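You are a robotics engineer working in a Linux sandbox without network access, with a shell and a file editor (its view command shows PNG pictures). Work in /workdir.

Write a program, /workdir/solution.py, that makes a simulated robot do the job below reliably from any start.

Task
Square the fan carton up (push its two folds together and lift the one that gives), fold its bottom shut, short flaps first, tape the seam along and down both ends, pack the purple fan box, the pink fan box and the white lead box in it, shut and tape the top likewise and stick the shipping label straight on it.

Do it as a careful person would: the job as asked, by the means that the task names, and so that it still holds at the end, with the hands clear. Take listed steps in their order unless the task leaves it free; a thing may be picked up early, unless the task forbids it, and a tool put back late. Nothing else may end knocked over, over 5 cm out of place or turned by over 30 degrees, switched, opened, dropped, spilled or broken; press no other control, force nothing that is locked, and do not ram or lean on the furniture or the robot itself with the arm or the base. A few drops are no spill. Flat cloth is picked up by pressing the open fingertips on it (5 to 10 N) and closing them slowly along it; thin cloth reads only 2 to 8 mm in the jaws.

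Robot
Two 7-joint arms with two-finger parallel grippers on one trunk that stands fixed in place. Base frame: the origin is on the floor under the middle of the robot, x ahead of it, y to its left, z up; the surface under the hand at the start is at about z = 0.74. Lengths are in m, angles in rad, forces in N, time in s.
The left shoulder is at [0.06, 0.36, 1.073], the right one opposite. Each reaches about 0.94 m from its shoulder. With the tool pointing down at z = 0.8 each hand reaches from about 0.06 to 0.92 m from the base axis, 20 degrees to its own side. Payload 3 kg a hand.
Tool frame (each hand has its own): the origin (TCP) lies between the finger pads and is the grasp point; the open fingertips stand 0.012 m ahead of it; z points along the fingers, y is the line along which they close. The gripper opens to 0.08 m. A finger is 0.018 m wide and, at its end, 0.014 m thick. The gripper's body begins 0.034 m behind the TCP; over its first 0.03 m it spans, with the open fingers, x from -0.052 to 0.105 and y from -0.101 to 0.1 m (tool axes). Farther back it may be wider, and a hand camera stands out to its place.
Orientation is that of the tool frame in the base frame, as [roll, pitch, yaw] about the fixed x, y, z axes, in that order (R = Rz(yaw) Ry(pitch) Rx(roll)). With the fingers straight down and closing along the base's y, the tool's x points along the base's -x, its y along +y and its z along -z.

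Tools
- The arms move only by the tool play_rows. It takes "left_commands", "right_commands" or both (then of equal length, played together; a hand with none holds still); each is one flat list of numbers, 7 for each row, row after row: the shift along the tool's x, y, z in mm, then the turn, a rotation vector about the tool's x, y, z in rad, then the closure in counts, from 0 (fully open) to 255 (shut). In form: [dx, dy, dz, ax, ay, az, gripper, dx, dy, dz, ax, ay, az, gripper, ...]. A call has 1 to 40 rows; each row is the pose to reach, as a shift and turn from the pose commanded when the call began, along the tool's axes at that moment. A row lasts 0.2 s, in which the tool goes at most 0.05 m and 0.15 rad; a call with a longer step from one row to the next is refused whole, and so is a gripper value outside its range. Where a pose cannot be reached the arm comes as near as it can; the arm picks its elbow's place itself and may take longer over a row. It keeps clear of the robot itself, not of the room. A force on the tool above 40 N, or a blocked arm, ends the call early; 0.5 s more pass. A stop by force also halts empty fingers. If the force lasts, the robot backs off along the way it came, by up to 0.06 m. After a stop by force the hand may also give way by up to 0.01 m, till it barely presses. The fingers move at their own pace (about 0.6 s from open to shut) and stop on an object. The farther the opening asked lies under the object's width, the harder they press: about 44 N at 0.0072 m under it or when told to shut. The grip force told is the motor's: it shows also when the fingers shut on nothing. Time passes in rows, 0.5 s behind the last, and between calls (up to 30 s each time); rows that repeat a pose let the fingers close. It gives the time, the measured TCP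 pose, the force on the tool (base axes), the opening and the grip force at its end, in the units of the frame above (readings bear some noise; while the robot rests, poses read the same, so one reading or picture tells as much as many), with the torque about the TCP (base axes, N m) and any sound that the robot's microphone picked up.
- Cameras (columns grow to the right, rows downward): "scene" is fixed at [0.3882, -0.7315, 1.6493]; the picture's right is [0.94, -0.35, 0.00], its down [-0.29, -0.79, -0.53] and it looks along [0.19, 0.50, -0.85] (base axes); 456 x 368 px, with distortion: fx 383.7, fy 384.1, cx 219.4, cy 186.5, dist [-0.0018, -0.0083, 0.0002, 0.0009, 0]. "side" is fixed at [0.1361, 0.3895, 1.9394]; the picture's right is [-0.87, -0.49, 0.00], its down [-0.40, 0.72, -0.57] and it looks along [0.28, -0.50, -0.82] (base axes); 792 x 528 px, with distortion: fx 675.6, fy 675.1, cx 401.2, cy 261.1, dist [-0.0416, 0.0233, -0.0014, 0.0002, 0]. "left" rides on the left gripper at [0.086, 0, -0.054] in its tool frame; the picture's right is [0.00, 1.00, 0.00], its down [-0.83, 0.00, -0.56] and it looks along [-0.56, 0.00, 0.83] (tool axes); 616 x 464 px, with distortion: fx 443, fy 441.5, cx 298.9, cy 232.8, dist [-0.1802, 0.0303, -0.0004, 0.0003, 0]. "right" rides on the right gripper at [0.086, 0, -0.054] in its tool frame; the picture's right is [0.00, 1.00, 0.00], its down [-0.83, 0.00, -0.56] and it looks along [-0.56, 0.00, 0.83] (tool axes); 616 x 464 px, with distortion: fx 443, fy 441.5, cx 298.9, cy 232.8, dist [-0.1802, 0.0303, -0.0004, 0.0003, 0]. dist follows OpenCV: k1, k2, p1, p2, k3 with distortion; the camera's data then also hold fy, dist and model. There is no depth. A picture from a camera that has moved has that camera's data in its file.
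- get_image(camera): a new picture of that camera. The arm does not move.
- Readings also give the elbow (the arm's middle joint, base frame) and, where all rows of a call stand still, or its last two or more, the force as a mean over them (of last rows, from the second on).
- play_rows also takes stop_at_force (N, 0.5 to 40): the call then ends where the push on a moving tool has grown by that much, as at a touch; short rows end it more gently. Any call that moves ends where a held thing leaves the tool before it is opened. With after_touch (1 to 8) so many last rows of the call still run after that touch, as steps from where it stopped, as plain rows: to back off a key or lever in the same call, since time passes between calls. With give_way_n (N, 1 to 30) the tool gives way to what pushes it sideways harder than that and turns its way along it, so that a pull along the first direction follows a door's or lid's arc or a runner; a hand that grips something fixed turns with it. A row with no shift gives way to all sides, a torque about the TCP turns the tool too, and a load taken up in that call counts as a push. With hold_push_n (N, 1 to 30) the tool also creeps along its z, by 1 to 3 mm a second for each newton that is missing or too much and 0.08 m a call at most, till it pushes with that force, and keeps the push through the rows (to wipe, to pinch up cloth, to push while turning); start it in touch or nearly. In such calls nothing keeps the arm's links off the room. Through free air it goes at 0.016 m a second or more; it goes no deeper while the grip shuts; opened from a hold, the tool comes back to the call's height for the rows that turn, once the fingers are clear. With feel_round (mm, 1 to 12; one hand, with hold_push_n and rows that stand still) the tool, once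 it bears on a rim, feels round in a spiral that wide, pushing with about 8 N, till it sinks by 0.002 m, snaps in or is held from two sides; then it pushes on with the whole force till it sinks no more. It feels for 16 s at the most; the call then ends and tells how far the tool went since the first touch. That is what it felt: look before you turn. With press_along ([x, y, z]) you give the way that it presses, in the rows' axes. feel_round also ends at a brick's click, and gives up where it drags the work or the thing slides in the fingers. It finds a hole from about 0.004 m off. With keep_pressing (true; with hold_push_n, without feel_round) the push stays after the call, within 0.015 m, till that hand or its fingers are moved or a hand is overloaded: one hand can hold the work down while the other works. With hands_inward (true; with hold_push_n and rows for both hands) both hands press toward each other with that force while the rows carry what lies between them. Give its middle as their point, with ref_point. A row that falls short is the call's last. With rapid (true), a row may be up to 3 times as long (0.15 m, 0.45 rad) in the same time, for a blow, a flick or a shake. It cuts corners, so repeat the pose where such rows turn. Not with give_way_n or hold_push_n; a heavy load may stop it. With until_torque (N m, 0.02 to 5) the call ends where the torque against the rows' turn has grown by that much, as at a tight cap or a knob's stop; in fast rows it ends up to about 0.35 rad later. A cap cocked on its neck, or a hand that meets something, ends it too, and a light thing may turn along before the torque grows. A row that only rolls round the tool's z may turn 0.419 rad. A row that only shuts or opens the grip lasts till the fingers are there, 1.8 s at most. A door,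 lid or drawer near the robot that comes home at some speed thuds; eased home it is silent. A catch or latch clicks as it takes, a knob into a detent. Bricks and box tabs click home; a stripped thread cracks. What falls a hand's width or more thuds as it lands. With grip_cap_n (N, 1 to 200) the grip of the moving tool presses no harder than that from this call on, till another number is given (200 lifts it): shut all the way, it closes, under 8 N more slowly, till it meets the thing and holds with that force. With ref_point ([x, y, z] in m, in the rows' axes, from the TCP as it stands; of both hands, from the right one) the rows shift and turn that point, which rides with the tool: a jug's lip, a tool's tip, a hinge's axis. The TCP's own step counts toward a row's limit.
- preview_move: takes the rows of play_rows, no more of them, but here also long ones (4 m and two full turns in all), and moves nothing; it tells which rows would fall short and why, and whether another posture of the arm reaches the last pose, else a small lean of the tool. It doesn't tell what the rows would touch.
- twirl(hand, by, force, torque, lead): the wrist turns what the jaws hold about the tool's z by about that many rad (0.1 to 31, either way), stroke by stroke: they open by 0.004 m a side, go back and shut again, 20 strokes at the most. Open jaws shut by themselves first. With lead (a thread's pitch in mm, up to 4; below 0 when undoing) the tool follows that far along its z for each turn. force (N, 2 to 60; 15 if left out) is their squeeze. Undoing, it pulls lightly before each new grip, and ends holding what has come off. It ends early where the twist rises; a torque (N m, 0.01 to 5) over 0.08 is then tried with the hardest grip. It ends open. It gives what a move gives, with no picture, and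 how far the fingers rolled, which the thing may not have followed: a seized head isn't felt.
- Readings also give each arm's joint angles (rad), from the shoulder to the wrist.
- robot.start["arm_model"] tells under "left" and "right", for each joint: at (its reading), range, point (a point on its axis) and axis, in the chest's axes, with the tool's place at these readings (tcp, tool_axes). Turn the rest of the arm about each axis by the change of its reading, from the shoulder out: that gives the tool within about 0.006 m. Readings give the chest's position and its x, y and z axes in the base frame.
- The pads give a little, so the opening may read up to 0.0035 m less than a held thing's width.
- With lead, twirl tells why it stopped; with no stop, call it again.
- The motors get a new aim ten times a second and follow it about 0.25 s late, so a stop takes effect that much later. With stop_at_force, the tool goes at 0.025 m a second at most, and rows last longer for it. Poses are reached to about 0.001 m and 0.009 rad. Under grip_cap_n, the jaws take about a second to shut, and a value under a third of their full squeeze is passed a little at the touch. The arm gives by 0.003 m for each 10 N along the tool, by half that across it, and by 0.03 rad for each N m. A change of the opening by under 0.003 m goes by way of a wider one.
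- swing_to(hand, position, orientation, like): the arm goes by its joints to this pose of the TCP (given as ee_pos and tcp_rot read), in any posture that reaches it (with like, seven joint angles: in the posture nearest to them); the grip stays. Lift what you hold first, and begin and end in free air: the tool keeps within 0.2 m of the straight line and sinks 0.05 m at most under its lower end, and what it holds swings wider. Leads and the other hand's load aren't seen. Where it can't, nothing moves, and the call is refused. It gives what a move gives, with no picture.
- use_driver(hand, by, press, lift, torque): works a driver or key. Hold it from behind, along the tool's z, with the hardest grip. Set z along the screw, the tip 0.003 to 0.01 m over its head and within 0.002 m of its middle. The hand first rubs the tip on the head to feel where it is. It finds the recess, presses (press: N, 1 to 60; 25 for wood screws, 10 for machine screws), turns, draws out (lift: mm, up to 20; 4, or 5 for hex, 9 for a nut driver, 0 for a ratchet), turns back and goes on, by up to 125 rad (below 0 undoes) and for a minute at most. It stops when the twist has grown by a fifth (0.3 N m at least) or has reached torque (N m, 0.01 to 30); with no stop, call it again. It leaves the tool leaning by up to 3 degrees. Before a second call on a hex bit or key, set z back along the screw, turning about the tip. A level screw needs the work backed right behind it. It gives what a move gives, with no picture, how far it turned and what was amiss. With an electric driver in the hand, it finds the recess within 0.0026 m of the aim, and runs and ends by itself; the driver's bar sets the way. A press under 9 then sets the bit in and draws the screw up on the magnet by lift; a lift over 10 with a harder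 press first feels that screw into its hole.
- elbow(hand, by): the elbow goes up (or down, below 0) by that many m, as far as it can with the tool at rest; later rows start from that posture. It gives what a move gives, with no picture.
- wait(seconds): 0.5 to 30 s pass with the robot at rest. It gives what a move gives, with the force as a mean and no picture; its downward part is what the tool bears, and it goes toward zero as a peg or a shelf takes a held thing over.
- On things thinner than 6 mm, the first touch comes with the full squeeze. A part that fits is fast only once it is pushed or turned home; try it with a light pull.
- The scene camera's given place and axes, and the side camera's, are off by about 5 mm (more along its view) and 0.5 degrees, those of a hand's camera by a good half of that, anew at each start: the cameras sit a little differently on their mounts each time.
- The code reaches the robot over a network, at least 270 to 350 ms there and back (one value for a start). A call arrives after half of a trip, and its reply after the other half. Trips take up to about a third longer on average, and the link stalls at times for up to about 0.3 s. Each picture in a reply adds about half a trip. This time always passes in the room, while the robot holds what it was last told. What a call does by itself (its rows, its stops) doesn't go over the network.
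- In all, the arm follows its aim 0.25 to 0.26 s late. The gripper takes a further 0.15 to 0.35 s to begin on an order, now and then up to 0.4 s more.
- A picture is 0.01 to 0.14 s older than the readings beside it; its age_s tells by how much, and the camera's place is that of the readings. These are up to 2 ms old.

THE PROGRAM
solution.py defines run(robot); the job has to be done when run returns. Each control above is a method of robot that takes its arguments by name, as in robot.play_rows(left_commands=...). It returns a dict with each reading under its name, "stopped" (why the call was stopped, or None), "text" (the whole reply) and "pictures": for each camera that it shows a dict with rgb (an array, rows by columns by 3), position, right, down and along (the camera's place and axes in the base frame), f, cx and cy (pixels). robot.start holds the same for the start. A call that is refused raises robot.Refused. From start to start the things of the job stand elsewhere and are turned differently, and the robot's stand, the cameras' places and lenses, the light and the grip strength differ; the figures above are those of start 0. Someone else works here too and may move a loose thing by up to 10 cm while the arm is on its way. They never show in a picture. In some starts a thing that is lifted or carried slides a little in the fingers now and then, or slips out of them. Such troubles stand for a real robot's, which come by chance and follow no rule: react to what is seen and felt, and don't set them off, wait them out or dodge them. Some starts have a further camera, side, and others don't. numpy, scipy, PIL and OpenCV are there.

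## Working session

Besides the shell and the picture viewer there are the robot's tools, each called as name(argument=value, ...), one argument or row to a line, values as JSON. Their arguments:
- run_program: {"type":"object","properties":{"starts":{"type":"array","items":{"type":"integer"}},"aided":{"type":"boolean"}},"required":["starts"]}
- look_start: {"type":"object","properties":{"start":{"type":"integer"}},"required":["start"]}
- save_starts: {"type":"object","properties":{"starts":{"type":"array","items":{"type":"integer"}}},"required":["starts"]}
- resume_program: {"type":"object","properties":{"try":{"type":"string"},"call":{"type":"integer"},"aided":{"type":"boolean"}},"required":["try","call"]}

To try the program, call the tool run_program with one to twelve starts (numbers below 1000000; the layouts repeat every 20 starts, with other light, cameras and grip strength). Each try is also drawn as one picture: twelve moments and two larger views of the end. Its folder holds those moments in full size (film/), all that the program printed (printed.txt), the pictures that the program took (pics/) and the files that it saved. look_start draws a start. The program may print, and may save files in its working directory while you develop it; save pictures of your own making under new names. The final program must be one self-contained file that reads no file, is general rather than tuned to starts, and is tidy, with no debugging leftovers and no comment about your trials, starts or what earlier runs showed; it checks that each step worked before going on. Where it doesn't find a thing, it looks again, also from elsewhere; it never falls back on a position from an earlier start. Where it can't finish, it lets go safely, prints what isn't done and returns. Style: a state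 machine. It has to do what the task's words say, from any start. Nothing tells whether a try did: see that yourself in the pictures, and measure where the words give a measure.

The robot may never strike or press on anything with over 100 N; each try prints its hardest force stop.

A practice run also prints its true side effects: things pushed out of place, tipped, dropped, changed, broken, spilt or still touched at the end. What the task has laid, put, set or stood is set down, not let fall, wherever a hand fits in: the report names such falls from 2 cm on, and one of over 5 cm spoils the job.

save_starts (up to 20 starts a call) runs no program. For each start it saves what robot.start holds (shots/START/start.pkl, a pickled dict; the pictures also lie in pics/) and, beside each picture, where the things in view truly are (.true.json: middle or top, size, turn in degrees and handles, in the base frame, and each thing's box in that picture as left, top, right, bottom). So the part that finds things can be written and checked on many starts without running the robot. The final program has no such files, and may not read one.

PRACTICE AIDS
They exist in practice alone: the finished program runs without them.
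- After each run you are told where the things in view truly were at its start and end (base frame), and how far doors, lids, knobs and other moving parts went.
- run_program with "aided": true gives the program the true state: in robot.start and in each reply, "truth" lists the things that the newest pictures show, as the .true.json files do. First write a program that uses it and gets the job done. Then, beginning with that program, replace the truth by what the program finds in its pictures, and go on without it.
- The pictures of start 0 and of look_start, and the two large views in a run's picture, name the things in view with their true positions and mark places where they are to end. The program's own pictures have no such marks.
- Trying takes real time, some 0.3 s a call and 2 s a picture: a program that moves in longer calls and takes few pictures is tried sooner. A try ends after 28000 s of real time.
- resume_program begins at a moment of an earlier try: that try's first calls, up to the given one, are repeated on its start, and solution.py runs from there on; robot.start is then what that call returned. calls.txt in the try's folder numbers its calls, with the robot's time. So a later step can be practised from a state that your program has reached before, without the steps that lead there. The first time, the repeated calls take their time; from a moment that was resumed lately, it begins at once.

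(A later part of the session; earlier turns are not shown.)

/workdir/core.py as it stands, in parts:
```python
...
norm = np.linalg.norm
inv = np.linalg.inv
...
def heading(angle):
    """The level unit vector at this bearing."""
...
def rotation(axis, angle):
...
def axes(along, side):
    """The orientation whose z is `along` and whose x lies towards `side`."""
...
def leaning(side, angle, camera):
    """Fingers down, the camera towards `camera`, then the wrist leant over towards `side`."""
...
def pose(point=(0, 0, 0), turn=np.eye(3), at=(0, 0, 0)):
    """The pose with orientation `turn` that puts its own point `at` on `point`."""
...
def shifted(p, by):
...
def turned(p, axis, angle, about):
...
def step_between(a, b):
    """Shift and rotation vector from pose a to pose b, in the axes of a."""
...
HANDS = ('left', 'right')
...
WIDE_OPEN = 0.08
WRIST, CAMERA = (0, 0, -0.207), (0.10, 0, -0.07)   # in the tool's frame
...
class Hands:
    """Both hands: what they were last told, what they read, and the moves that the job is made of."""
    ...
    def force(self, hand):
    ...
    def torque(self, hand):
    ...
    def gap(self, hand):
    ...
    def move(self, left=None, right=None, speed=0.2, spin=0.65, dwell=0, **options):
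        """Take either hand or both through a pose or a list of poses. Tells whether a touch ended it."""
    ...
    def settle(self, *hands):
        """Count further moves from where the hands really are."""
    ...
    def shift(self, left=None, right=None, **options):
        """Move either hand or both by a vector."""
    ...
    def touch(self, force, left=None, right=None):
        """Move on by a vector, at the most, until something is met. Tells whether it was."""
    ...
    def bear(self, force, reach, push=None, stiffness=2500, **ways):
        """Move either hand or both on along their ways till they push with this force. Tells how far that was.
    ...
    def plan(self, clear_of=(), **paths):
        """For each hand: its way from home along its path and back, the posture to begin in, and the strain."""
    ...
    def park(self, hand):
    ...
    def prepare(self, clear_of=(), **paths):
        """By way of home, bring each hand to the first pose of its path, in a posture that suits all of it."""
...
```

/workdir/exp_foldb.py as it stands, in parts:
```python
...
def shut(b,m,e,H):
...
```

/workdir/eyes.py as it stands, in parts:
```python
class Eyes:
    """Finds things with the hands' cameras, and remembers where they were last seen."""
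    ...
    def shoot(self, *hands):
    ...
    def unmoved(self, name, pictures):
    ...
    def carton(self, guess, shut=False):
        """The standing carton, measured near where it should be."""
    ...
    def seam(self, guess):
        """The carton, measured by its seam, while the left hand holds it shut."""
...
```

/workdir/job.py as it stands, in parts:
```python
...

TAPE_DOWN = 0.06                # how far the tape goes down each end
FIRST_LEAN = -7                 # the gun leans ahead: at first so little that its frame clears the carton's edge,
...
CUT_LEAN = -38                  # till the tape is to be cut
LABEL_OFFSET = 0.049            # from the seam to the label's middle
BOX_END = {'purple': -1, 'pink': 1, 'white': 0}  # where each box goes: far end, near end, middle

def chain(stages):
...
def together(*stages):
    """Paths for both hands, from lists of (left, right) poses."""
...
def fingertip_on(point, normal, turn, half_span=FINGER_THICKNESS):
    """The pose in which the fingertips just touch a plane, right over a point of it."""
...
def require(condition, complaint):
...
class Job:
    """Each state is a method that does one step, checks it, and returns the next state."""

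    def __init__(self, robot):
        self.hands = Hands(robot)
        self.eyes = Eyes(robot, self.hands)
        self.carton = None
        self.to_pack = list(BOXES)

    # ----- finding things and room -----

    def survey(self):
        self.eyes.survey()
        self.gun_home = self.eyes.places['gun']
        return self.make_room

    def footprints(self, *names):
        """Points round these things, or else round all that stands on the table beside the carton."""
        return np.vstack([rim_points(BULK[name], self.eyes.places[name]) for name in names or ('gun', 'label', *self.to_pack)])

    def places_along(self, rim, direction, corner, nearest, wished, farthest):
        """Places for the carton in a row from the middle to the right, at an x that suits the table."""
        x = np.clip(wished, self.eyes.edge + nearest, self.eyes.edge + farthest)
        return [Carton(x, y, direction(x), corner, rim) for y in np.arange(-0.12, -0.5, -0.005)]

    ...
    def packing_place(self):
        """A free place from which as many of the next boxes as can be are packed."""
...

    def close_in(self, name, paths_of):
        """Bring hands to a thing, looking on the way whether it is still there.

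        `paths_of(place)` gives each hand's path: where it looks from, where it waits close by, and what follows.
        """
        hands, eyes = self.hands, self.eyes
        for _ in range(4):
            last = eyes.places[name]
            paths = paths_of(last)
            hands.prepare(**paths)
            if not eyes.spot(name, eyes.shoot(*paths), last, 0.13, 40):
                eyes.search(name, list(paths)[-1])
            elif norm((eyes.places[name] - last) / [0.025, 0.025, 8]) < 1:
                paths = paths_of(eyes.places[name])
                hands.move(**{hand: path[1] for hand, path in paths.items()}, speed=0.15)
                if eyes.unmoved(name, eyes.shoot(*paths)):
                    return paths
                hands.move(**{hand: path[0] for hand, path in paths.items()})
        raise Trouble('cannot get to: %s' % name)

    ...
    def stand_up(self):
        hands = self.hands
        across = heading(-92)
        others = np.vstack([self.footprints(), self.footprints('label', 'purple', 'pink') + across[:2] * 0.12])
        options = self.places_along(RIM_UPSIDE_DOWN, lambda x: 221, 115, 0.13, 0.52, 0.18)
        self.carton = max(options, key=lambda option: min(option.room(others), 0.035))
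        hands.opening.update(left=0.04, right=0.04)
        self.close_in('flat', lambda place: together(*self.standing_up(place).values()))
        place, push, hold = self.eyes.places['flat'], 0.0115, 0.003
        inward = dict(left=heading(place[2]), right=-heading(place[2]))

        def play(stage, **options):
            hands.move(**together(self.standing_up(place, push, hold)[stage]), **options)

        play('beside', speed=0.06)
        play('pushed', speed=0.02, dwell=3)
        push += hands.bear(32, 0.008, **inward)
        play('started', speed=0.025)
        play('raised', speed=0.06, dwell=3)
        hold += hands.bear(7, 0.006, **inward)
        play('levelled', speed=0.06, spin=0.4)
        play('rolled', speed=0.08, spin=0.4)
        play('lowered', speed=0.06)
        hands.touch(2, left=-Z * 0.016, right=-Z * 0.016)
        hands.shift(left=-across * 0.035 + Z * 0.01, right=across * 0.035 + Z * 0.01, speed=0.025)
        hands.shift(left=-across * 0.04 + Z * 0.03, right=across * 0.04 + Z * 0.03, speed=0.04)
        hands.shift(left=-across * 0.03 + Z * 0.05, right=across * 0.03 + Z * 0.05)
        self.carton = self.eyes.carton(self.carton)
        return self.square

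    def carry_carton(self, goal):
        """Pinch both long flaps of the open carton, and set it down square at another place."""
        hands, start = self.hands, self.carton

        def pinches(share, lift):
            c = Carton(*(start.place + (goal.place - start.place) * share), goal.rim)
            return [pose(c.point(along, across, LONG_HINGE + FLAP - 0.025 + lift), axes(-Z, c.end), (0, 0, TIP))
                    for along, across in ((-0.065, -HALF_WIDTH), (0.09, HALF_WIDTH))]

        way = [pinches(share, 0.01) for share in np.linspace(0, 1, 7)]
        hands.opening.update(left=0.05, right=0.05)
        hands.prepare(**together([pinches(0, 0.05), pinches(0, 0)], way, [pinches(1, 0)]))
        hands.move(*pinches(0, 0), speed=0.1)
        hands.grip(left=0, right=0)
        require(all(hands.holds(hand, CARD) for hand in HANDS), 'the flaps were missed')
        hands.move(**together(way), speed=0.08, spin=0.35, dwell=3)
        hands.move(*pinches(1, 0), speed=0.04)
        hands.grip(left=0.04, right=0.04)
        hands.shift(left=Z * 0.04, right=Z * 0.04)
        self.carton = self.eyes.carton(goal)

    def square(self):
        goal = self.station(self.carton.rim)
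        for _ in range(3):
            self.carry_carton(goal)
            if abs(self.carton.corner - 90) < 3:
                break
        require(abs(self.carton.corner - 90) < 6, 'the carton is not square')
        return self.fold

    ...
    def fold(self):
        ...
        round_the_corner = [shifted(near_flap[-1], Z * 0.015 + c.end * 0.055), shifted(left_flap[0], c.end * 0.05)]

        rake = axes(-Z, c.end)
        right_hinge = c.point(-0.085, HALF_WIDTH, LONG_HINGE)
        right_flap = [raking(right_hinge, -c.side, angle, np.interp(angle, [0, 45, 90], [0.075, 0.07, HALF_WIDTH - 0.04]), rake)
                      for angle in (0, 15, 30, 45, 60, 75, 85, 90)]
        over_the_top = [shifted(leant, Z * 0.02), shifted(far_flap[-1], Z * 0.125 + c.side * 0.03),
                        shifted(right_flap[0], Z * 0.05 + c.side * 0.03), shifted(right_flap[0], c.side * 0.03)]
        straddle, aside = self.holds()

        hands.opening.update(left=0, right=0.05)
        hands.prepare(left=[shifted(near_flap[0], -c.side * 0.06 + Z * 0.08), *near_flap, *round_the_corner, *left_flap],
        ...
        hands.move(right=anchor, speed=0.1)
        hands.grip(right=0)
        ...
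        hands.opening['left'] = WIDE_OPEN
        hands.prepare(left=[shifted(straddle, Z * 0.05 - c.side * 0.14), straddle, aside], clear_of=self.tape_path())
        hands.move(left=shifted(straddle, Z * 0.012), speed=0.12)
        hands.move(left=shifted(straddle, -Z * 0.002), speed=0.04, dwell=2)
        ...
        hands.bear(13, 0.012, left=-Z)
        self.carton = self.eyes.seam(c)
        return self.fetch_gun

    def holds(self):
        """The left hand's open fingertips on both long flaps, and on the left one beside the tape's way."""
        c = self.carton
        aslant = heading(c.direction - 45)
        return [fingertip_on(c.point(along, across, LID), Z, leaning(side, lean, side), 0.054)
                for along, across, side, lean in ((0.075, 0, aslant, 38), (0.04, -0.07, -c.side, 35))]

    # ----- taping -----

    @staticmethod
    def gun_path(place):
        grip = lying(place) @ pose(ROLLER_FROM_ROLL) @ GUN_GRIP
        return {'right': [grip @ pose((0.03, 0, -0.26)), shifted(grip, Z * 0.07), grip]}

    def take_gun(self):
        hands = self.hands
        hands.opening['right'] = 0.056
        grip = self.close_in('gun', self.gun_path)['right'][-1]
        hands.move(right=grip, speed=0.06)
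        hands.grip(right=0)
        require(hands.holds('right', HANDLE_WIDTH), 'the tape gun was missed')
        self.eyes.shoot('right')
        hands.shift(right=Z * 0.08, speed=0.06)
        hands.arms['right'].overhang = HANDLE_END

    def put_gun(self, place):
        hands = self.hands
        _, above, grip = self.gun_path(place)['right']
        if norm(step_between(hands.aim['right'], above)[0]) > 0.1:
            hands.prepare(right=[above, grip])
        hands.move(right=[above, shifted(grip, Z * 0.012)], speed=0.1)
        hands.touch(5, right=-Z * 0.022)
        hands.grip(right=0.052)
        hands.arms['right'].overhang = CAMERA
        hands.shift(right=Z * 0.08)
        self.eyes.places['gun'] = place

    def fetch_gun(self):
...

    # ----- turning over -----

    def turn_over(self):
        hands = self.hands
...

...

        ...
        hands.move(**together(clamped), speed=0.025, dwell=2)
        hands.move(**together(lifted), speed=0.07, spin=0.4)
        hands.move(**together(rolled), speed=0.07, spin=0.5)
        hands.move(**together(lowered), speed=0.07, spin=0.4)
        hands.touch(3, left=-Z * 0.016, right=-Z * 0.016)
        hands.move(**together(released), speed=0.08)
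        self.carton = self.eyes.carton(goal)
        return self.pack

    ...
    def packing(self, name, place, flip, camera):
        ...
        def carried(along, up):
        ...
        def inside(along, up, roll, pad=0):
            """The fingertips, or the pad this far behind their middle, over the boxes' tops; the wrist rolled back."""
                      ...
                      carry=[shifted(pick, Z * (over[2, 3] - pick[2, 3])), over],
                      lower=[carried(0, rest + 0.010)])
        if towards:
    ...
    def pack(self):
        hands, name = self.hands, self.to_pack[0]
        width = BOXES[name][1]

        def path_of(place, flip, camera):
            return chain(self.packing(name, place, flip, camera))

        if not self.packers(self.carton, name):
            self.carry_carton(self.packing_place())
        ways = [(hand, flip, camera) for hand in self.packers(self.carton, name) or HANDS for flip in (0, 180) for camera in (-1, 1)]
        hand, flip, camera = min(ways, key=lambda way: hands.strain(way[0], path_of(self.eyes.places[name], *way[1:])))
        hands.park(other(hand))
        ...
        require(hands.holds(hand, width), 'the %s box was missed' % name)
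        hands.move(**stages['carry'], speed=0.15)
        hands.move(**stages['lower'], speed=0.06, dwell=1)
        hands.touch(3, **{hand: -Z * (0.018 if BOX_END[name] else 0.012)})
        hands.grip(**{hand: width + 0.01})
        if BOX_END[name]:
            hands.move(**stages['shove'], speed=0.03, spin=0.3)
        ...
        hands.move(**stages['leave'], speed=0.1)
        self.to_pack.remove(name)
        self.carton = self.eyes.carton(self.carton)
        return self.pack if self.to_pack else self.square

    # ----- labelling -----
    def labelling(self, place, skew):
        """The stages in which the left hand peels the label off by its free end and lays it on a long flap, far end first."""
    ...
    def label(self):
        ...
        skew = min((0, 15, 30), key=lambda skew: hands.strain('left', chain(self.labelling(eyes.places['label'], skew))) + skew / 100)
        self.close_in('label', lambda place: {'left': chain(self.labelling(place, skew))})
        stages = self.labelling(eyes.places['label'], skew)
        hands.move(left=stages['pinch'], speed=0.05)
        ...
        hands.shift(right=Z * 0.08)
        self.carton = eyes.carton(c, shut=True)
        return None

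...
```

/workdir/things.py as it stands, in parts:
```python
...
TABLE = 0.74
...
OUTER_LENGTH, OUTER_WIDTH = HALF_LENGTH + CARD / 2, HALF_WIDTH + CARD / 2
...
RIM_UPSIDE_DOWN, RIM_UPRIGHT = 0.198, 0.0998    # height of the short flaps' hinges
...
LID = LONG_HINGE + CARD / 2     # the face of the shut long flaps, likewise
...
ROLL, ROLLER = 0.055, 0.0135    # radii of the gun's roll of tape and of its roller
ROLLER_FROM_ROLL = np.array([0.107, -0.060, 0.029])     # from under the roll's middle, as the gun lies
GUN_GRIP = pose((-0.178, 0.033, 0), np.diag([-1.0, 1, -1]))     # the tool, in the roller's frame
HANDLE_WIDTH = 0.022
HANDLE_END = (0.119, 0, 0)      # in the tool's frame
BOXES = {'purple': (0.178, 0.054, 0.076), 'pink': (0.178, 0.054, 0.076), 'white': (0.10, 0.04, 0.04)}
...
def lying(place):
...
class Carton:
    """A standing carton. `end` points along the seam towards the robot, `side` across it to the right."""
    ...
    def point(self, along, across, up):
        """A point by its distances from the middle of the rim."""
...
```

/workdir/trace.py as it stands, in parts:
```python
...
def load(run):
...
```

View /workdir/v/a.jpg

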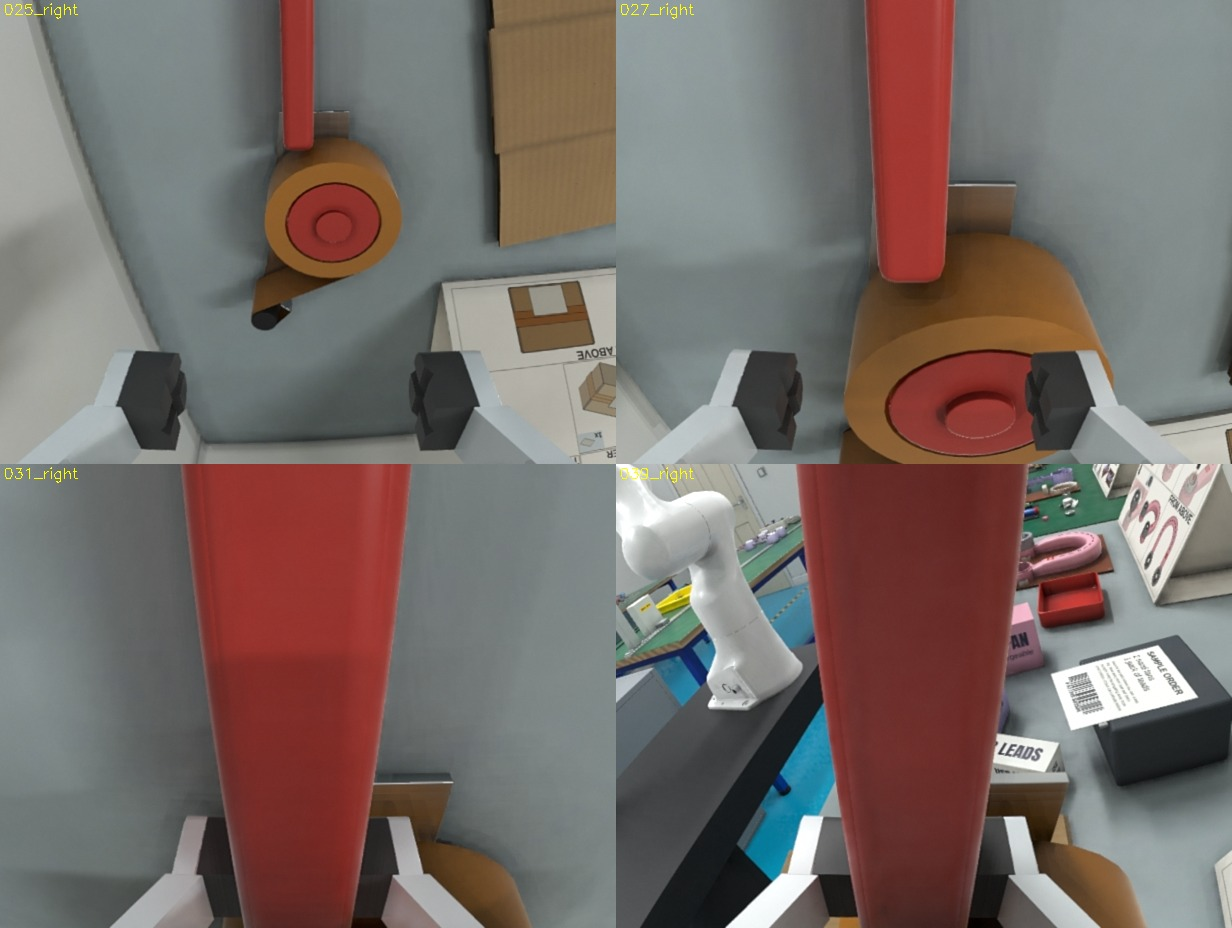

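```bash
cd /workdir && export OMP_NUM_THREADS=1; cat > snd.py <<'EOF'
"""snd.py RUN: sounds while taping, with the roller's travel"""
from trace import load
import numpy as np,sys,glob
exec(open('core.py').read()); exec(open('things.py').read())
for r in sorted(glob.glob('runs/%s*'%sys.argv[1])):
    d,L=load(r[5:]); o=[]; P0=None; t0=0
    for i,(n,kw,x) in enumerate(L):
        if not isinstance(x,dict) or 'right_tcp_rot' not in x: continue
        if not any(w[0]=='tape' for w in kw.get('where',[])):
            if o: print(r[-8:],' '.join(o)); o=[]; P0=None
            if x.get('heard'): print('   other',i,kw['where'][-1][0],x['heard'])
            continue
        T=Rotation.from_euler('xyz',x['right_tcp_rot']).as_matrix(); P=pose(x['right_ee_pos'],T)@inv(GUN_GRIP); top=.8455 if P[2,3]<.875 else .9437
        if x.get('heard'):
            if P0 is None: P0=P
            o.append('%d(%.0f,%.0f,%.1fs)%s'%(i,norm((P-P0)[:2,3])*1e3,(P[2,3]-top)*1e3,x['t']-t0,''.join(w[0].upper() for w in x['heard'].split(', '))))
        t0=x['t']
EOF
python3 snd.py 045; python3 - <<'EOF'
import sys; sys.path.insert(0,'/workdir')
from trace import load
d,L=load('045_start30')
print(L[326][2]['text'][-600:]); print([k for k in L[326][2]])
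EOF
```

```text
_start22 121(0,-39,2.2s)R 122(0,-17,2.5s)R 125(17,11,1.4s)R 127(61,11,2.4s)R 128(111,11,2.7s)RR 132(181,11,3.3s)RR 133(246,11,3.8s)RR 142(264,-17,1.6s)R 143(263,-39,2.3s)R 145(267,-60,2.6s)S
_start22 325(0,-60,1.6s)R 326(2,-40,2.2s)SR 327(1,-18,2.5s)R 330(17,11,1.4s)R 332(60,11,2.4s)R 333(110,11,2.7s)R 336(179,11,3.2s)RR 337(245,11,3.9s)RR 343(266,-18,1.6s)R 345(265,-61,2.2s)RSR 346(268,-60,2.6s)S
_start26 106(0,-41,2.2s)R 107(2,-17,2.4s)R 110(17,11,1.4s)R 112(61,11,2.4s)R 113(108,11,2.6s)R 114(109,11,2.6s)R 116(179,11,3.2s)RR 117(246,11,3.8s)RR 126(265,-18,1.6s)R 127(264,-40,2.2s)R 129(265,-60,2.7s)S
_start26 310(0,-60,1.6s)R 311(2,-40,2.2s)SR 312(2,-17,2.4s)R 316(17,10,1.4s)R 317(61,10,2.5s)R 318(110,10,2.6s)R 322(181,9,3.2s)RR 323(247,9,3.8s)RR 331(264,-17,1.6s)R 332(263,-41,2.2s)R 333(263,-61,2.2s)SR 334(264,-59,2.6s)S
_start30 123(0,-41,2.3s)R 124(1,-18,2.4s)R 125(5,12,2.2s)R 128(16,11,1.4s)R 129(58,11,2.4s)R 130(109,11,2.6s)RR 133(179,11,3.2s)RR 134(243,10,3.8s)RR 140(264,-19,1.7s)R 142(263,-61,2.2s)R 143(265,-60,2.7s)S
_start30 323(0,-60,1.6s)R 325(3,-17,2.5s)SRR 329(19,11,1.4s)R 330(64,11,2.5s)R 332(111,10,2.6s)R 335(181,10,3.2s)RR 336(247,10,3.9s)RR 344(264,-17,1.6s)R 347(265,-60,2.6s)S
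_start36 105(0,-40,2.2s)R 106(1,-17,2.4s)R 109(15,11,1.4s)R 111(61,11,2.4s)R 112(111,11,2.6s)RR 116(180,11,3.2s)RR 117(245,11,3.8s)RR 123(265,-18,1.6s)R 124(264,-40,2.2s)R 126(265,-59,2.7s)S
_start36 322(0,-60,1.7s)R 323(1,-40,2.2s)SR 324(1,-18,2.4s)R 328(17,10,1.5s)R 329(61,10,2.4s)R 330(110,10,2.6s)R 333(181,10,3.3s)RR 334(247,10,3.8s)RR 340(268,-18,1.4s)R 341(262,-19,1.6s)R 342(262,-41,2.2s)R 344(263,-60,2.7s)S
ce: 0.1
left_joint angles: [-1.054, -1.058, 2.119, 2.044, 1.438, 0.227, -0.209]
left_elbow: [-0.0248, 0.0674, 1.1896]
right_ee_pos: [0.6182, -0.0757, 1.0376]
right_tcp_rot: [1.567, -1.314, -2.649]
right_force: [-1.1, 0.0, -3.9]
right_moment: [-0.07, 0.14, -0.01]
right_finger_gap: 0.0219
right_grasp_force: 21.5
right_joint angles: [0.188, 0.637, -0.091, 1.628, 1.367, 1.888, 0.578]
right_elbow: [0.3109, -0.32, 1.278]
right joints allow a turn about the tool's z of: [1.396, -4.189]
chest position: [-0.0001, 0.0, 1.0729]
chest axes: [[1.0, 0.0, 0.0001], [0.0, 1.0, -0.0001], [-0.0001, 0.0001, 1.0]]
['stopped', 'text', 't', 'left_ee_pos', 'left_tcp_rot', 'left_force', 'left_moment', 'left_finger_gap', 'left_grasp_force', 'left_joint angles', 'left_elbow', 'right_ee_pos', 'right_tcp_rot', 'right_force', 'right_moment', 'right_finger_gap', 'right_grasp_force', 'right_joint angles', 'right_elbow', "right joints allow a turn about the tool's z of", 'chest position', 'chest axes', 'truth', 'pictures']
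```

```bash
cd /workdir && export OMP_NUM_THREADS=1; sed -i 's/cv2.imwrite(.v\/a.jpg.,np.vstack(rows))/cv2.imwrite("v\/a.jpg",np.vstack(rows),[1,95])/' wall.py; python3 wall.py 045_start22 045_start26 045_start30 045_start36
```

```text
(no output)
```

View /workdir/v/a.jpg

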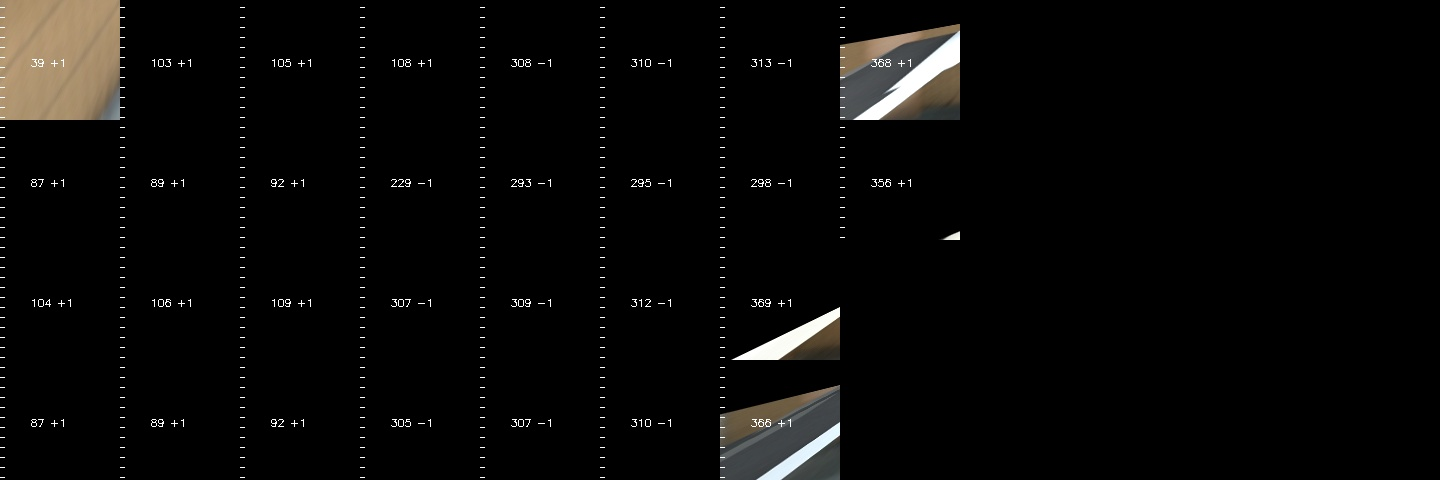

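```bash
cd /workdir && cp job.py bak/job_046.py && python3 - <<'EOF'
import re
s=open('job.py').read()
def rep(a,b,cnt=1):
    global s
    assert s.count(a)>=1,a
    s=s.replace(a,b,cnt)
def section(start,end,new):
    global s
    i=s.index(start); j=s.index(end,i) if end else len(s)
    s=s[:i]+new+s[j:]

section("TAPE_DOWN = 0.06 ","LABEL_OFFSET =",'''TAPE_DOWN = 0.051               # how far the tape goes down each end
FIRST_LEAN = -7                 # the gun leans ahead: at first so little that its frame clears the carton's edge,
TOP_LEAN = -15                  # then by this much,
END_LEANS = (-66, -60, -54, -48)    # on the last wall as far as the arm allows, for the jaws bear little twist,
CUT_LEAN = -35                  # and at last so little that its blade meets that wall
''')
rep('''BOX_END = {''','''TRIES = 3                       # how often a step may fail
BOX_END = {''')
section('''    def __init__(self, robot):
        self.hands = Hands(robot)''','''    def footprints(''','''    def __init__(self, robot):
        self.hands = Hands(robot)
        self.eyes = Eyes(robot, self.hands)
        self.to_do = ['square the carton up', 'shut and tape the bottom', *('pack the %s box' % name for name in BOXES),
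                      'shut and tape the top', 'stick the label on']
        self.to_pack = list(BOXES)
        self.carton = self.gun_home = None
        self.gun_grip = GUN_GRIP
        self.holding_down = False   # whether the left hand keeps the flaps shut
        self.put_down = None        # how to be rid of what the hands carry
        self.resume = self.survey   # the state to go back to after a failure

    # ----- finding things and room -----

    def survey(self):
        self.eyes.survey()
        if self.gun_home is None:
            self.gun_home = self.eyes.places['gun']
        return self.make_room

''')
rep('''        hands, eyes = self.hands, self.eyes
        for _ in range(4):
            last = eyes.places[name]''','''        hands, eyes = self.hands, self.eyes
        doubted = np.full(3, np.inf)
        for _ in range(5):
            last = eyes.places[name]''')
rep('''                if eyes.unmoved(name, eyes.shoot(*paths)):
                    return paths
''','''                if eyes.unmoved(name, eyes.shoot(*paths)) or norm((eyes.places[name] - doubted) / [0.004, 0.004, 2]) < 1:
                    return paths
                doubted = eyes.places[name]
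''')
rep('''        play('raised', speed=0.06, dwell=3)
        hold +=''','''        play('raised', speed=0.06, dwell=3)
        self.put_down, self.resume = self.lower_carton, self.find_carton
        hold +=''')
rep('''        hands.touch(2, left=-Z * 0.016, right=-Z * 0.016)
''','''        hands.touch(2, left=-Z * 0.016, right=-Z * 0.016)
        self.put_down = None
''')
rep('''        self.carton = self.eyes.carton(self.carton)
        return self.square

    def carry_carton''','''        self.carton = self.eyes.carton(self.carton)
        self.to_do.pop(0)
        return self.square

    def lower_carton(self):
        drop = min(self.hands.aim[hand][2, 3] for hand in HANDS) - TABLE - 0.03
        self.hands.touch(3, **{hand: -Z * max(drop, 0.001) for hand in HANDS})

    def carry_carton''')
rep('''        hands.move(**together(way), speed=0.08, spin=0.35, dwell=3)
        hands.move(*pinches(1, 0), speed=0.04)
''','''        self.put_down = self.lower_carton
        hands.move(**together(way), speed=0.08, spin=0.35, dwell=3)
        hands.move(*pinches(1, 0), speed=0.04)
        self.put_down, self.carton = None, goal
''')
rep('''    def square(self):
''','''    def square(self):
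        self.resume = self.find_carton
''')
rep('''        straddle, aside = self.holds()

''','''        beside, straddle, aside = self.holds()

''')
rep('''        hands.prepare(left=[shifted(straddle, Z * 0.05 - c.side * 0.14), straddle, aside], clear_of=self.tape_path())
''','''        hands.prepare(left=[beside, straddle, aside, beside], clear_of=self.tape_path(END_LEANS[-1]))
''')
section('''        self.carton = self.eyes.seam(c)''','''    # ----- turning over''','''        self.carton = self.eyes.seam(c)
        self.holding_down = True
        return self.fetch_gun

    def holds(self):
        """The left hand beside the carton; its open fingertips on both long flaps; on the left one, off the tape's way."""
        c = self.carton
        straddle, aside = (fingertip_on(c.point(along, across, LID), Z, leaning(side, lean, side), 0.054) for along, across, side, lean
                           in ((0.075, 0, heading(c.direction - 45), 38), (0.04, -0.07, -c.side, 35)))
        return shifted(straddle, Z * 0.05 - c.side * 0.14), straddle, aside

    # ----- taping -----

    @staticmethod
    def gun_path(place):
        grip = lying(place) @ pose(ROLLER_FROM_ROLL) @ GUN_GRIP
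        return {'right': [grip @ pose((0.03, 0, -0.26)), shifted(grip, Z * 0.07), grip]}

    def take_gun(self):
        hands = self.hands
        hands.opening['right'] = 0.056
        grip = self.close_in('gun', self.gun_path)['right'][-1]
        hands.move(right=grip, speed=0.06)
        hands.grip(right=0)
        require(hands.holds('right', HANDLE_WIDTH), 'the tape gun was missed')
        self.put_down = self.put_gun
        self.eyes.note_handle()
        hands.shift(right=Z * 0.08, speed=0.06)
        hands.arms['right'].overhang = HANDLE_END

    def put_gun(self, place=None):
        hands, place = self.hands, self.gun_home if place is None else place
        _, above, grip = self.gun_path(place)['right']
        if norm(step_between(hands.aim['right'], above)[0]) > 0.1:
            hands.prepare(right=[above, grip])
        hands.move(right=[above, shifted(grip, Z * 0.02)], speed=0.1)
        hands.touch(5, right=-Z * 0.03)
        hands.grip(right=0.052)
        self.put_down, self.eyes.places['gun'] = None, place
        hands.arms['right'].overhang = CAMERA
        hands.shift(right=Z * 0.08)

    def fetch_gun(self):
        self.resume = self.fetch_gun
        self.take_gun()
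        return self.start_tape

    def gun_pose(self, along, up, lean):
        """The tool, when the roller is at this place on the seam and the handle leans back by `lean`."""
        c = self.carton
        return pose(c.point(along, 0, LID + up), rotation(c.side, -lean) @ axes(c.side, -Z)) @ self.gun_grip

    def tape_path(self, end_lean):
        out = OUTER_LENGTH + ROLLER
        stages = ((-out - 0.010, 0.04, TOP_LEAN), (-out - 0.010, -TAPE_DOWN, FIRST_LEAN), (-out, 0, TOP_LEAN),
                  (-0.02, ROLLER, TOP_LEAN), (OUTER_LENGTH, ROLLER, -30), (out, -0.012, end_lean), (out, -TAPE_DOWN, end_lean),
                  (out + 0.02, -0.045, CUT_LEAN), (out + 0.025, -0.02, -30), (out + 0.03, 0.06, -10))
        return [self.gun_pose(*stage) for stage in stages]

    def feel_wall(self, along, up, lean):
        """Bring the roller from this place against an end wall. Tells where along the seam it then is."""
        hands = self.hands
        inward = -np.sign(along) * self.carton.end
        hands.move(right=self.gun_pose(along, up, lean), speed=0.06, spin=0.3, dwell=3)
        lever = np.cross(self.carton.point(along, 0, LID + up) - hands.aim['right'][:3, 3], -inward)
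        idle, stiffness = hands.torque('right'), GRIP_STIFFNESS / (lever @ lever)
        gone = hands.bear(2, 0.028, lambda: (hands.torque('right') - idle) @ lever / (lever @ lever), stiffness, right=inward)
        return along - np.sign(along) * (gone - 2 / stiffness)

    def roll_on_wall(self, along, *stages):
        """Roll through these heights and leans, with the wrist twisted as if the wall were so much farther inward.

        The jaws give beyond some torque, which keeps the push even.
        """
        for up, lean, beyond in stages:
            tool = self.gun_pose(along - np.sign(along) * 0.002, up, lean)
            lever = np.cross(self.carton.point(along, 0, LID + up) - tool[:3, 3], -np.sign(along) * self.carton.end)
            self.hands.move(right=turned(tool, lever, np.degrees(beyond / norm(lever)), tool[:3, 3]), speed=0.025, spin=0.2, dwell=2)

    def rips(self):
        """How often the tape has been heard coming off the roll, once in every 3 cm, since it last snapped."""
        return ' '.join(self.hands.heard).split('snap')[-1].count('rip')

    def start_tape(self):
        """Stick the tape's end on the far wall and roll it up to the edge."""
        hands = self.hands
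        self.gun_grip = GUN_GRIP
        self.end_lean = min(END_LEANS, key=lambda lean: hands.plan(right=self.tape_path(lean))['right'][2] + lean / 12)
        path = self.tape_path(self.end_lean)
        hands.move(right=pose(hands.home['right'], path[0][:3, :3], WRIST), speed=0.1, spin=0.4)
        hands.prepare(right=path)
        self.gun_grip = GUN_GRIP @ pose(turn=rotation(Y, -self.eyes.handle_rise()))
        if self.holding_down:
            hands.bear(13, 0.012, left=-Z)
        hands.move(right=self.tape_path(self.end_lean)[:2], speed=0.08, dwell=3)
        self.weight = hands.force('right')[2]
        for firmness in (1, 1.4, 1.8):
            hands.heard.clear()
            wall = self.feel_wall(-OUTER_LENGTH - ROLLER - 0.008, -TAPE_DOWN, FIRST_LEAN)
            self.roll_on_wall(wall, (-TAPE_DOWN, FIRST_LEAN, 0.007 * firmness), (-0.034, -10, 0.009 * firmness),
                              (-0.012, TOP_LEAN, 0.011 * firmness))
            if self.rips() > 1:
                break
            hands.move(right=self.gun_pose(wall - 0.012, -0.012, TOP_LEAN), speed=0.04)
        require(self.rips(), 'the tape did not take')
        c = self.carton
        self.carton = Carton(*c.point(wall + OUTER_LENGTH + ROLLER, 0, 0)[:2], c.direction, c.corner, c.rim)
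        return self.run_tape

    def run_tape(self):
        """Roll the tape along the seam; half way, the left hand steps aside."""
        hands = self.hands

        def roll(depth, *stages):
            for along, lean in stages:
                hands.move(right=self.gun_pose(along, ROLLER - depth, lean), speed=0.04, spin=0.3, dwell=2)
                depth += hands.bear(8, 0.025, lambda: hands.force('right')[2] - self.weight, right=-Z)
            return depth

        hands.move(right=[self.gun_pose(-OUTER_LENGTH - ROLLER + 0.007, 0, TOP_LEAN),
                          self.gun_pose(-OUTER_LENGTH - ROLLER + 0.010, 0.012, TOP_LEAN)], speed=0.03)
        sunk = roll(0, (-OUTER_LENGTH + 0.008, TOP_LEAN), (-0.07, TOP_LEAN), (-0.02, TOP_LEAN))
        require(self.rips() > 3, 'the tape did not follow the seam')
        if self.holding_down:
            aside = self.holds()[-1]
            hands.move(left=[shifted(hands.aim['left'], Z * 0.03), shifted(aside, Z * 0.03), aside], dwell=2)
            hands.bear(14, 0.012, left=-Z)
        roll(sunk, (0.05, -18), (OUTER_LENGTH - 0.008, -28))
        return self.end_tape

    def end_tape(self):
        """Roll the tape down the near wall and cut it."""
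        hands, lean = self.hands, self.end_lean
        off_wall = OUTER_LENGTH + ROLLER + 0.007
        hands.move(right=[self.gun_pose(OUTER_LENGTH + 0.014, 0.011, -38), self.gun_pose(off_wall, -0.003, lean)], speed=0.03, spin=0.3)
        hands.heard.clear()
        for firmness in (1, 1.4, 1.8):
            wall = self.feel_wall(off_wall, -0.012, lean)
            self.roll_on_wall(wall, (-0.012, lean, 0.006 * firmness), (-0.032, lean, 0.008 * firmness), (-TAPE_DOWN, lean, 0.01 * firmness))
            if self.rips() > 1:
                break
            hands.move(right=self.gun_pose(off_wall, -TAPE_DOWN, lean), speed=0.04)
        self.roll_on_wall(wall, (-TAPE_DOWN, CUT_LEAN, 0.004))
        hands.move(right=self.tape_path(lean)[-3:], speed=0.06, spin=0.4)
        require('snap' in hands.heard, 'the tape was not cut')
        if self.holding_down:
            hands.move(left=[shifted(hands.aim['left'], Z * 0.04), self.holds()[0]])
            self.holding_down = False
        hands.park('left')
        return self.return_gun

    def return_gun(self):
        self.resume = self.check_tape
        self.put_gun()
        return self.check_tape

    def check_tape(self):
        self.resume = self.check_tape
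        self.carton = self.eyes.carton(self.carton, shut=True)
        self.resume = self.fetch_gun
        require(self.eyes.taped(self.carton), 'the tape does not run along the seam and down both ends')
        self.to_do.pop(0)
        return self.turn_over if self.to_pack else self.label

''')
rep('''        hands = self.hands
        c = self.eyes.carton(self.carton, shut=True)
        goal = self.packing_place()
''','''        hands, c, goal = self.hands, self.carton, self.packing_place()
        self.resume = self.find_carton
''')
rep('''        hands.move(**together(lifted), speed=0.07, spin=0.4)
''','''        self.put_down = self.lower_carton
        hands.move(**together(lifted), speed=0.07, spin=0.4)
''')
rep('''        hands.touch(3, left=-Z * 0.016, right=-Z * 0.016)
        hands.move(**together(released), speed=0.08)
''','''        hands.touch(3, left=-Z * 0.016, right=-Z * 0.016)
        self.put_down, self.carton = None, goal
        hands.move(**together(released), speed=0.08)
''')
rep('''        width = BOXES[name][1]

        def path_of''','''        width = BOXES[name][1]
        self.resume = self.find_carton

        def put_back():
            hands.move(**{hand: [shifted(hands.aim[hand], Z * (stages['carry'][hand][0][2, 3] - hands.aim[hand][2, 3])),
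                                 stages['carry'][hand][0], stages['reach'][hand][-1]]}, speed=0.1)
            hands.touch(3, **{hand: -Z * 0.06})

        def path_of''')
rep('''        hands.move(**stages['carry'], speed=0.15)
        hands.move(**stages['lower'], speed=0.06, dwell=1)
        hands.touch(3, **{hand: -Z * (0.018 if BOX_END[name] else 0.012)})
        hands.grip(**{hand: width + 0.01})
''','''        self.put_down = put_back
        hands.move(**stages['carry'], speed=0.15)
        require(not hands.move(**stages['lower'], speed=0.025, stop_at_force=8), 'the %s box does not go in' % name)
        hands.touch(3, **{hand: -Z * (0.028 if BOX_END[name] else 0.022)})
        self.put_down = None
        hands.grip(**{hand: width + 0.01})
''')
rep("lower=[carried(0, rest + 0.010)])","lower=[carried(0, rest + 0.02)])")
rep('''        self.to_pack.remove(name)
        self.carton = self.eyes.carton(self.carton)
        return self.pack if self.to_pack else self.square
''','''        return self.check_box

    def check_box(self):
        name = self.to_pack[0]
        self.carton = self.eyes.carton(self.carton)
        require(self.eyes.inside(self.carton, name), 'the %s box is not in the carton' % name)
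        self.to_pack.pop(0)
        self.to_do.pop(0)
        return self.pack if self.to_pack else self.square
''')
rep('''        hands, eyes = self.hands, self.eyes
        c = self.carton = eyes.carton(self.carton, shut=True)
        away =''','''        hands, eyes, c = self.hands, self.eyes, self.carton
        self.resume = self.check_label
        away =''')
rep('''        self.close_in('label', lambda place: {'left': chain(self.labelling(place, skew))})
''','''        hands.park('right')
        self.close_in('label', lambda place: {'left': chain(self.labelling(place, skew))}, clear_of=dabs)
''')
rep('''    def close_in(self, name, paths_of):''','''    def close_in(self, name, paths_of, clear_of=()):''')
rep('''            hands.prepare(**paths)
            if not eyes.spot''','''            hands.prepare(clear_of, **paths)
            if not eyes.spot''')
section('''        self.carton = eyes.carton(c, shut=True)
        return None''',None,'''        return self.check_label

    def check_label(self):
        self.resume = self.check_label
        self.carton = self.eyes.carton(self.carton, shut=True)
        askew = self.eyes.label_on(self.carton)
        if askew is None:
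            self.resume = self.label
        require(askew is not None, 'the label is not on the carton')
        self.to_do = ['straighten the label'] if abs(askew) > 8 else []
        return None

    # ----- after a failure -----

    def let_go(self):
        """Set down what is carried, and take the hands up and away; but not the one that keeps the flaps shut."""
        hands = self.hands
        free = HANDS[self.holding_down:]
        hands.settle(*free)
        if self.put_down == self.put_gun and hands.gap('right') > HANDLE_WIDTH / 2:
            hands.shift(right=hands.force('right') * [0.003, 0.003, 0] + Z * 0.01, speed=0.04)
            hands.shift(right=Z * 0.12, speed=0.08)
        if self.put_down == self.lower_carton or (self.put_down and max(hands.gap(hand) for hand in free if not hands.opening[hand]) > 0.01):
            self.put_down()
        self.put_down, hands.arms['right'].overhang = None, CAMERA
        hands.grip(**{hand: min(hands.gap(hand) + 0.016, WIDE_OPEN) for hand in free})
        hands.shift(**{hand: -hands.aim[hand][:3, 2] * 0.03 + Z * 0.01 for hand in free}, speed=0.05)
        hands.shift(**{hand: Z * np.clip(TABLE + 0.38 - hands.aim[hand][2, 3], 0.001, 0.2) for hand in free}, speed=0.1)
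        return self.resume

    def find_carton(self):
        """Look at how the carton stands, and go on from there."""
        eyes, last = self.eyes, self.carton
        turning = self.to_do[0].startswith('pack') and last.rim == RIM_UPSIDE_DOWN
        if turning and eyes.standing(last, shut=True):
            self.carton = eyes.carton(last, shut=True)
            return self.turn_over
        if self.to_do[0].startswith('square') and not eyes.standing(last):
            return self.survey
        self.carton = eyes.carton(self.packing_place() if turning else last)
        if self.to_do[0].startswith('square'):
            self.to_do.pop(0)
        if self.to_do[0].startswith('pack'):
            return self.check_box if eyes.inside(self.carton, self.to_pack[0]) else self.pack
        return self.square


def run(robot):
    job = Job(robot)
    state, failures = job.survey, Counter()
    while state:
        print(state.__name__.replace('_', ' '))
        try:
            state = state()
        except (Trouble, robot.Refused) as trouble:
            print('  failed:', trouble)
            failures[job.to_do[0]] += 1
            if failures[job.to_do[0]] >= TRIES:
                job.resume, job.holding_down = None, False
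            state = job.let_go if failures[job.to_do[0]] < TRIES + 2 else None
    print('Not done: %s.' % '; '.join(job.to_do) if job.to_do else 'All done.')
''')
open('job.py','w').write(s)
EOF
grep -n "eyes.carton\|eyes.inside\|eyes.standing\|label_on\|taped" job.py
```

```text
233:        self.carton = self.eyes.carton(self.carton)
262:        self.carton = self.eyes.carton(goal)
491:        self.carton = self.eyes.carton(self.carton, shut=True)
493:        require(self.eyes.taped(self.carton), 'the tape does not run along the seam and down both ends')
539:        self.carton = self.eyes.carton(goal)
626:        self.carton = self.eyes.carton(self.carton)
627:        require(self.eyes.inside(self.carton, name), 'the %s box is not in the carton' % name)
689:        self.carton = self.eyes.carton(self.carton, shut=True)
690:        askew = self.eyes.label_on(self.carton)
719:        if turning and eyes.standing(last, shut=True):
720:            self.carton = eyes.carton(last, shut=True)
722:        if self.to_do[0].startswith('square') and not eyes.standing(last):
724:        self.carton = eyes.carton(self.packing_place() if turning else last)
728:            return self.check_box if eyes.inside(self.carton, self.to_pack[0]) else self.pack
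```

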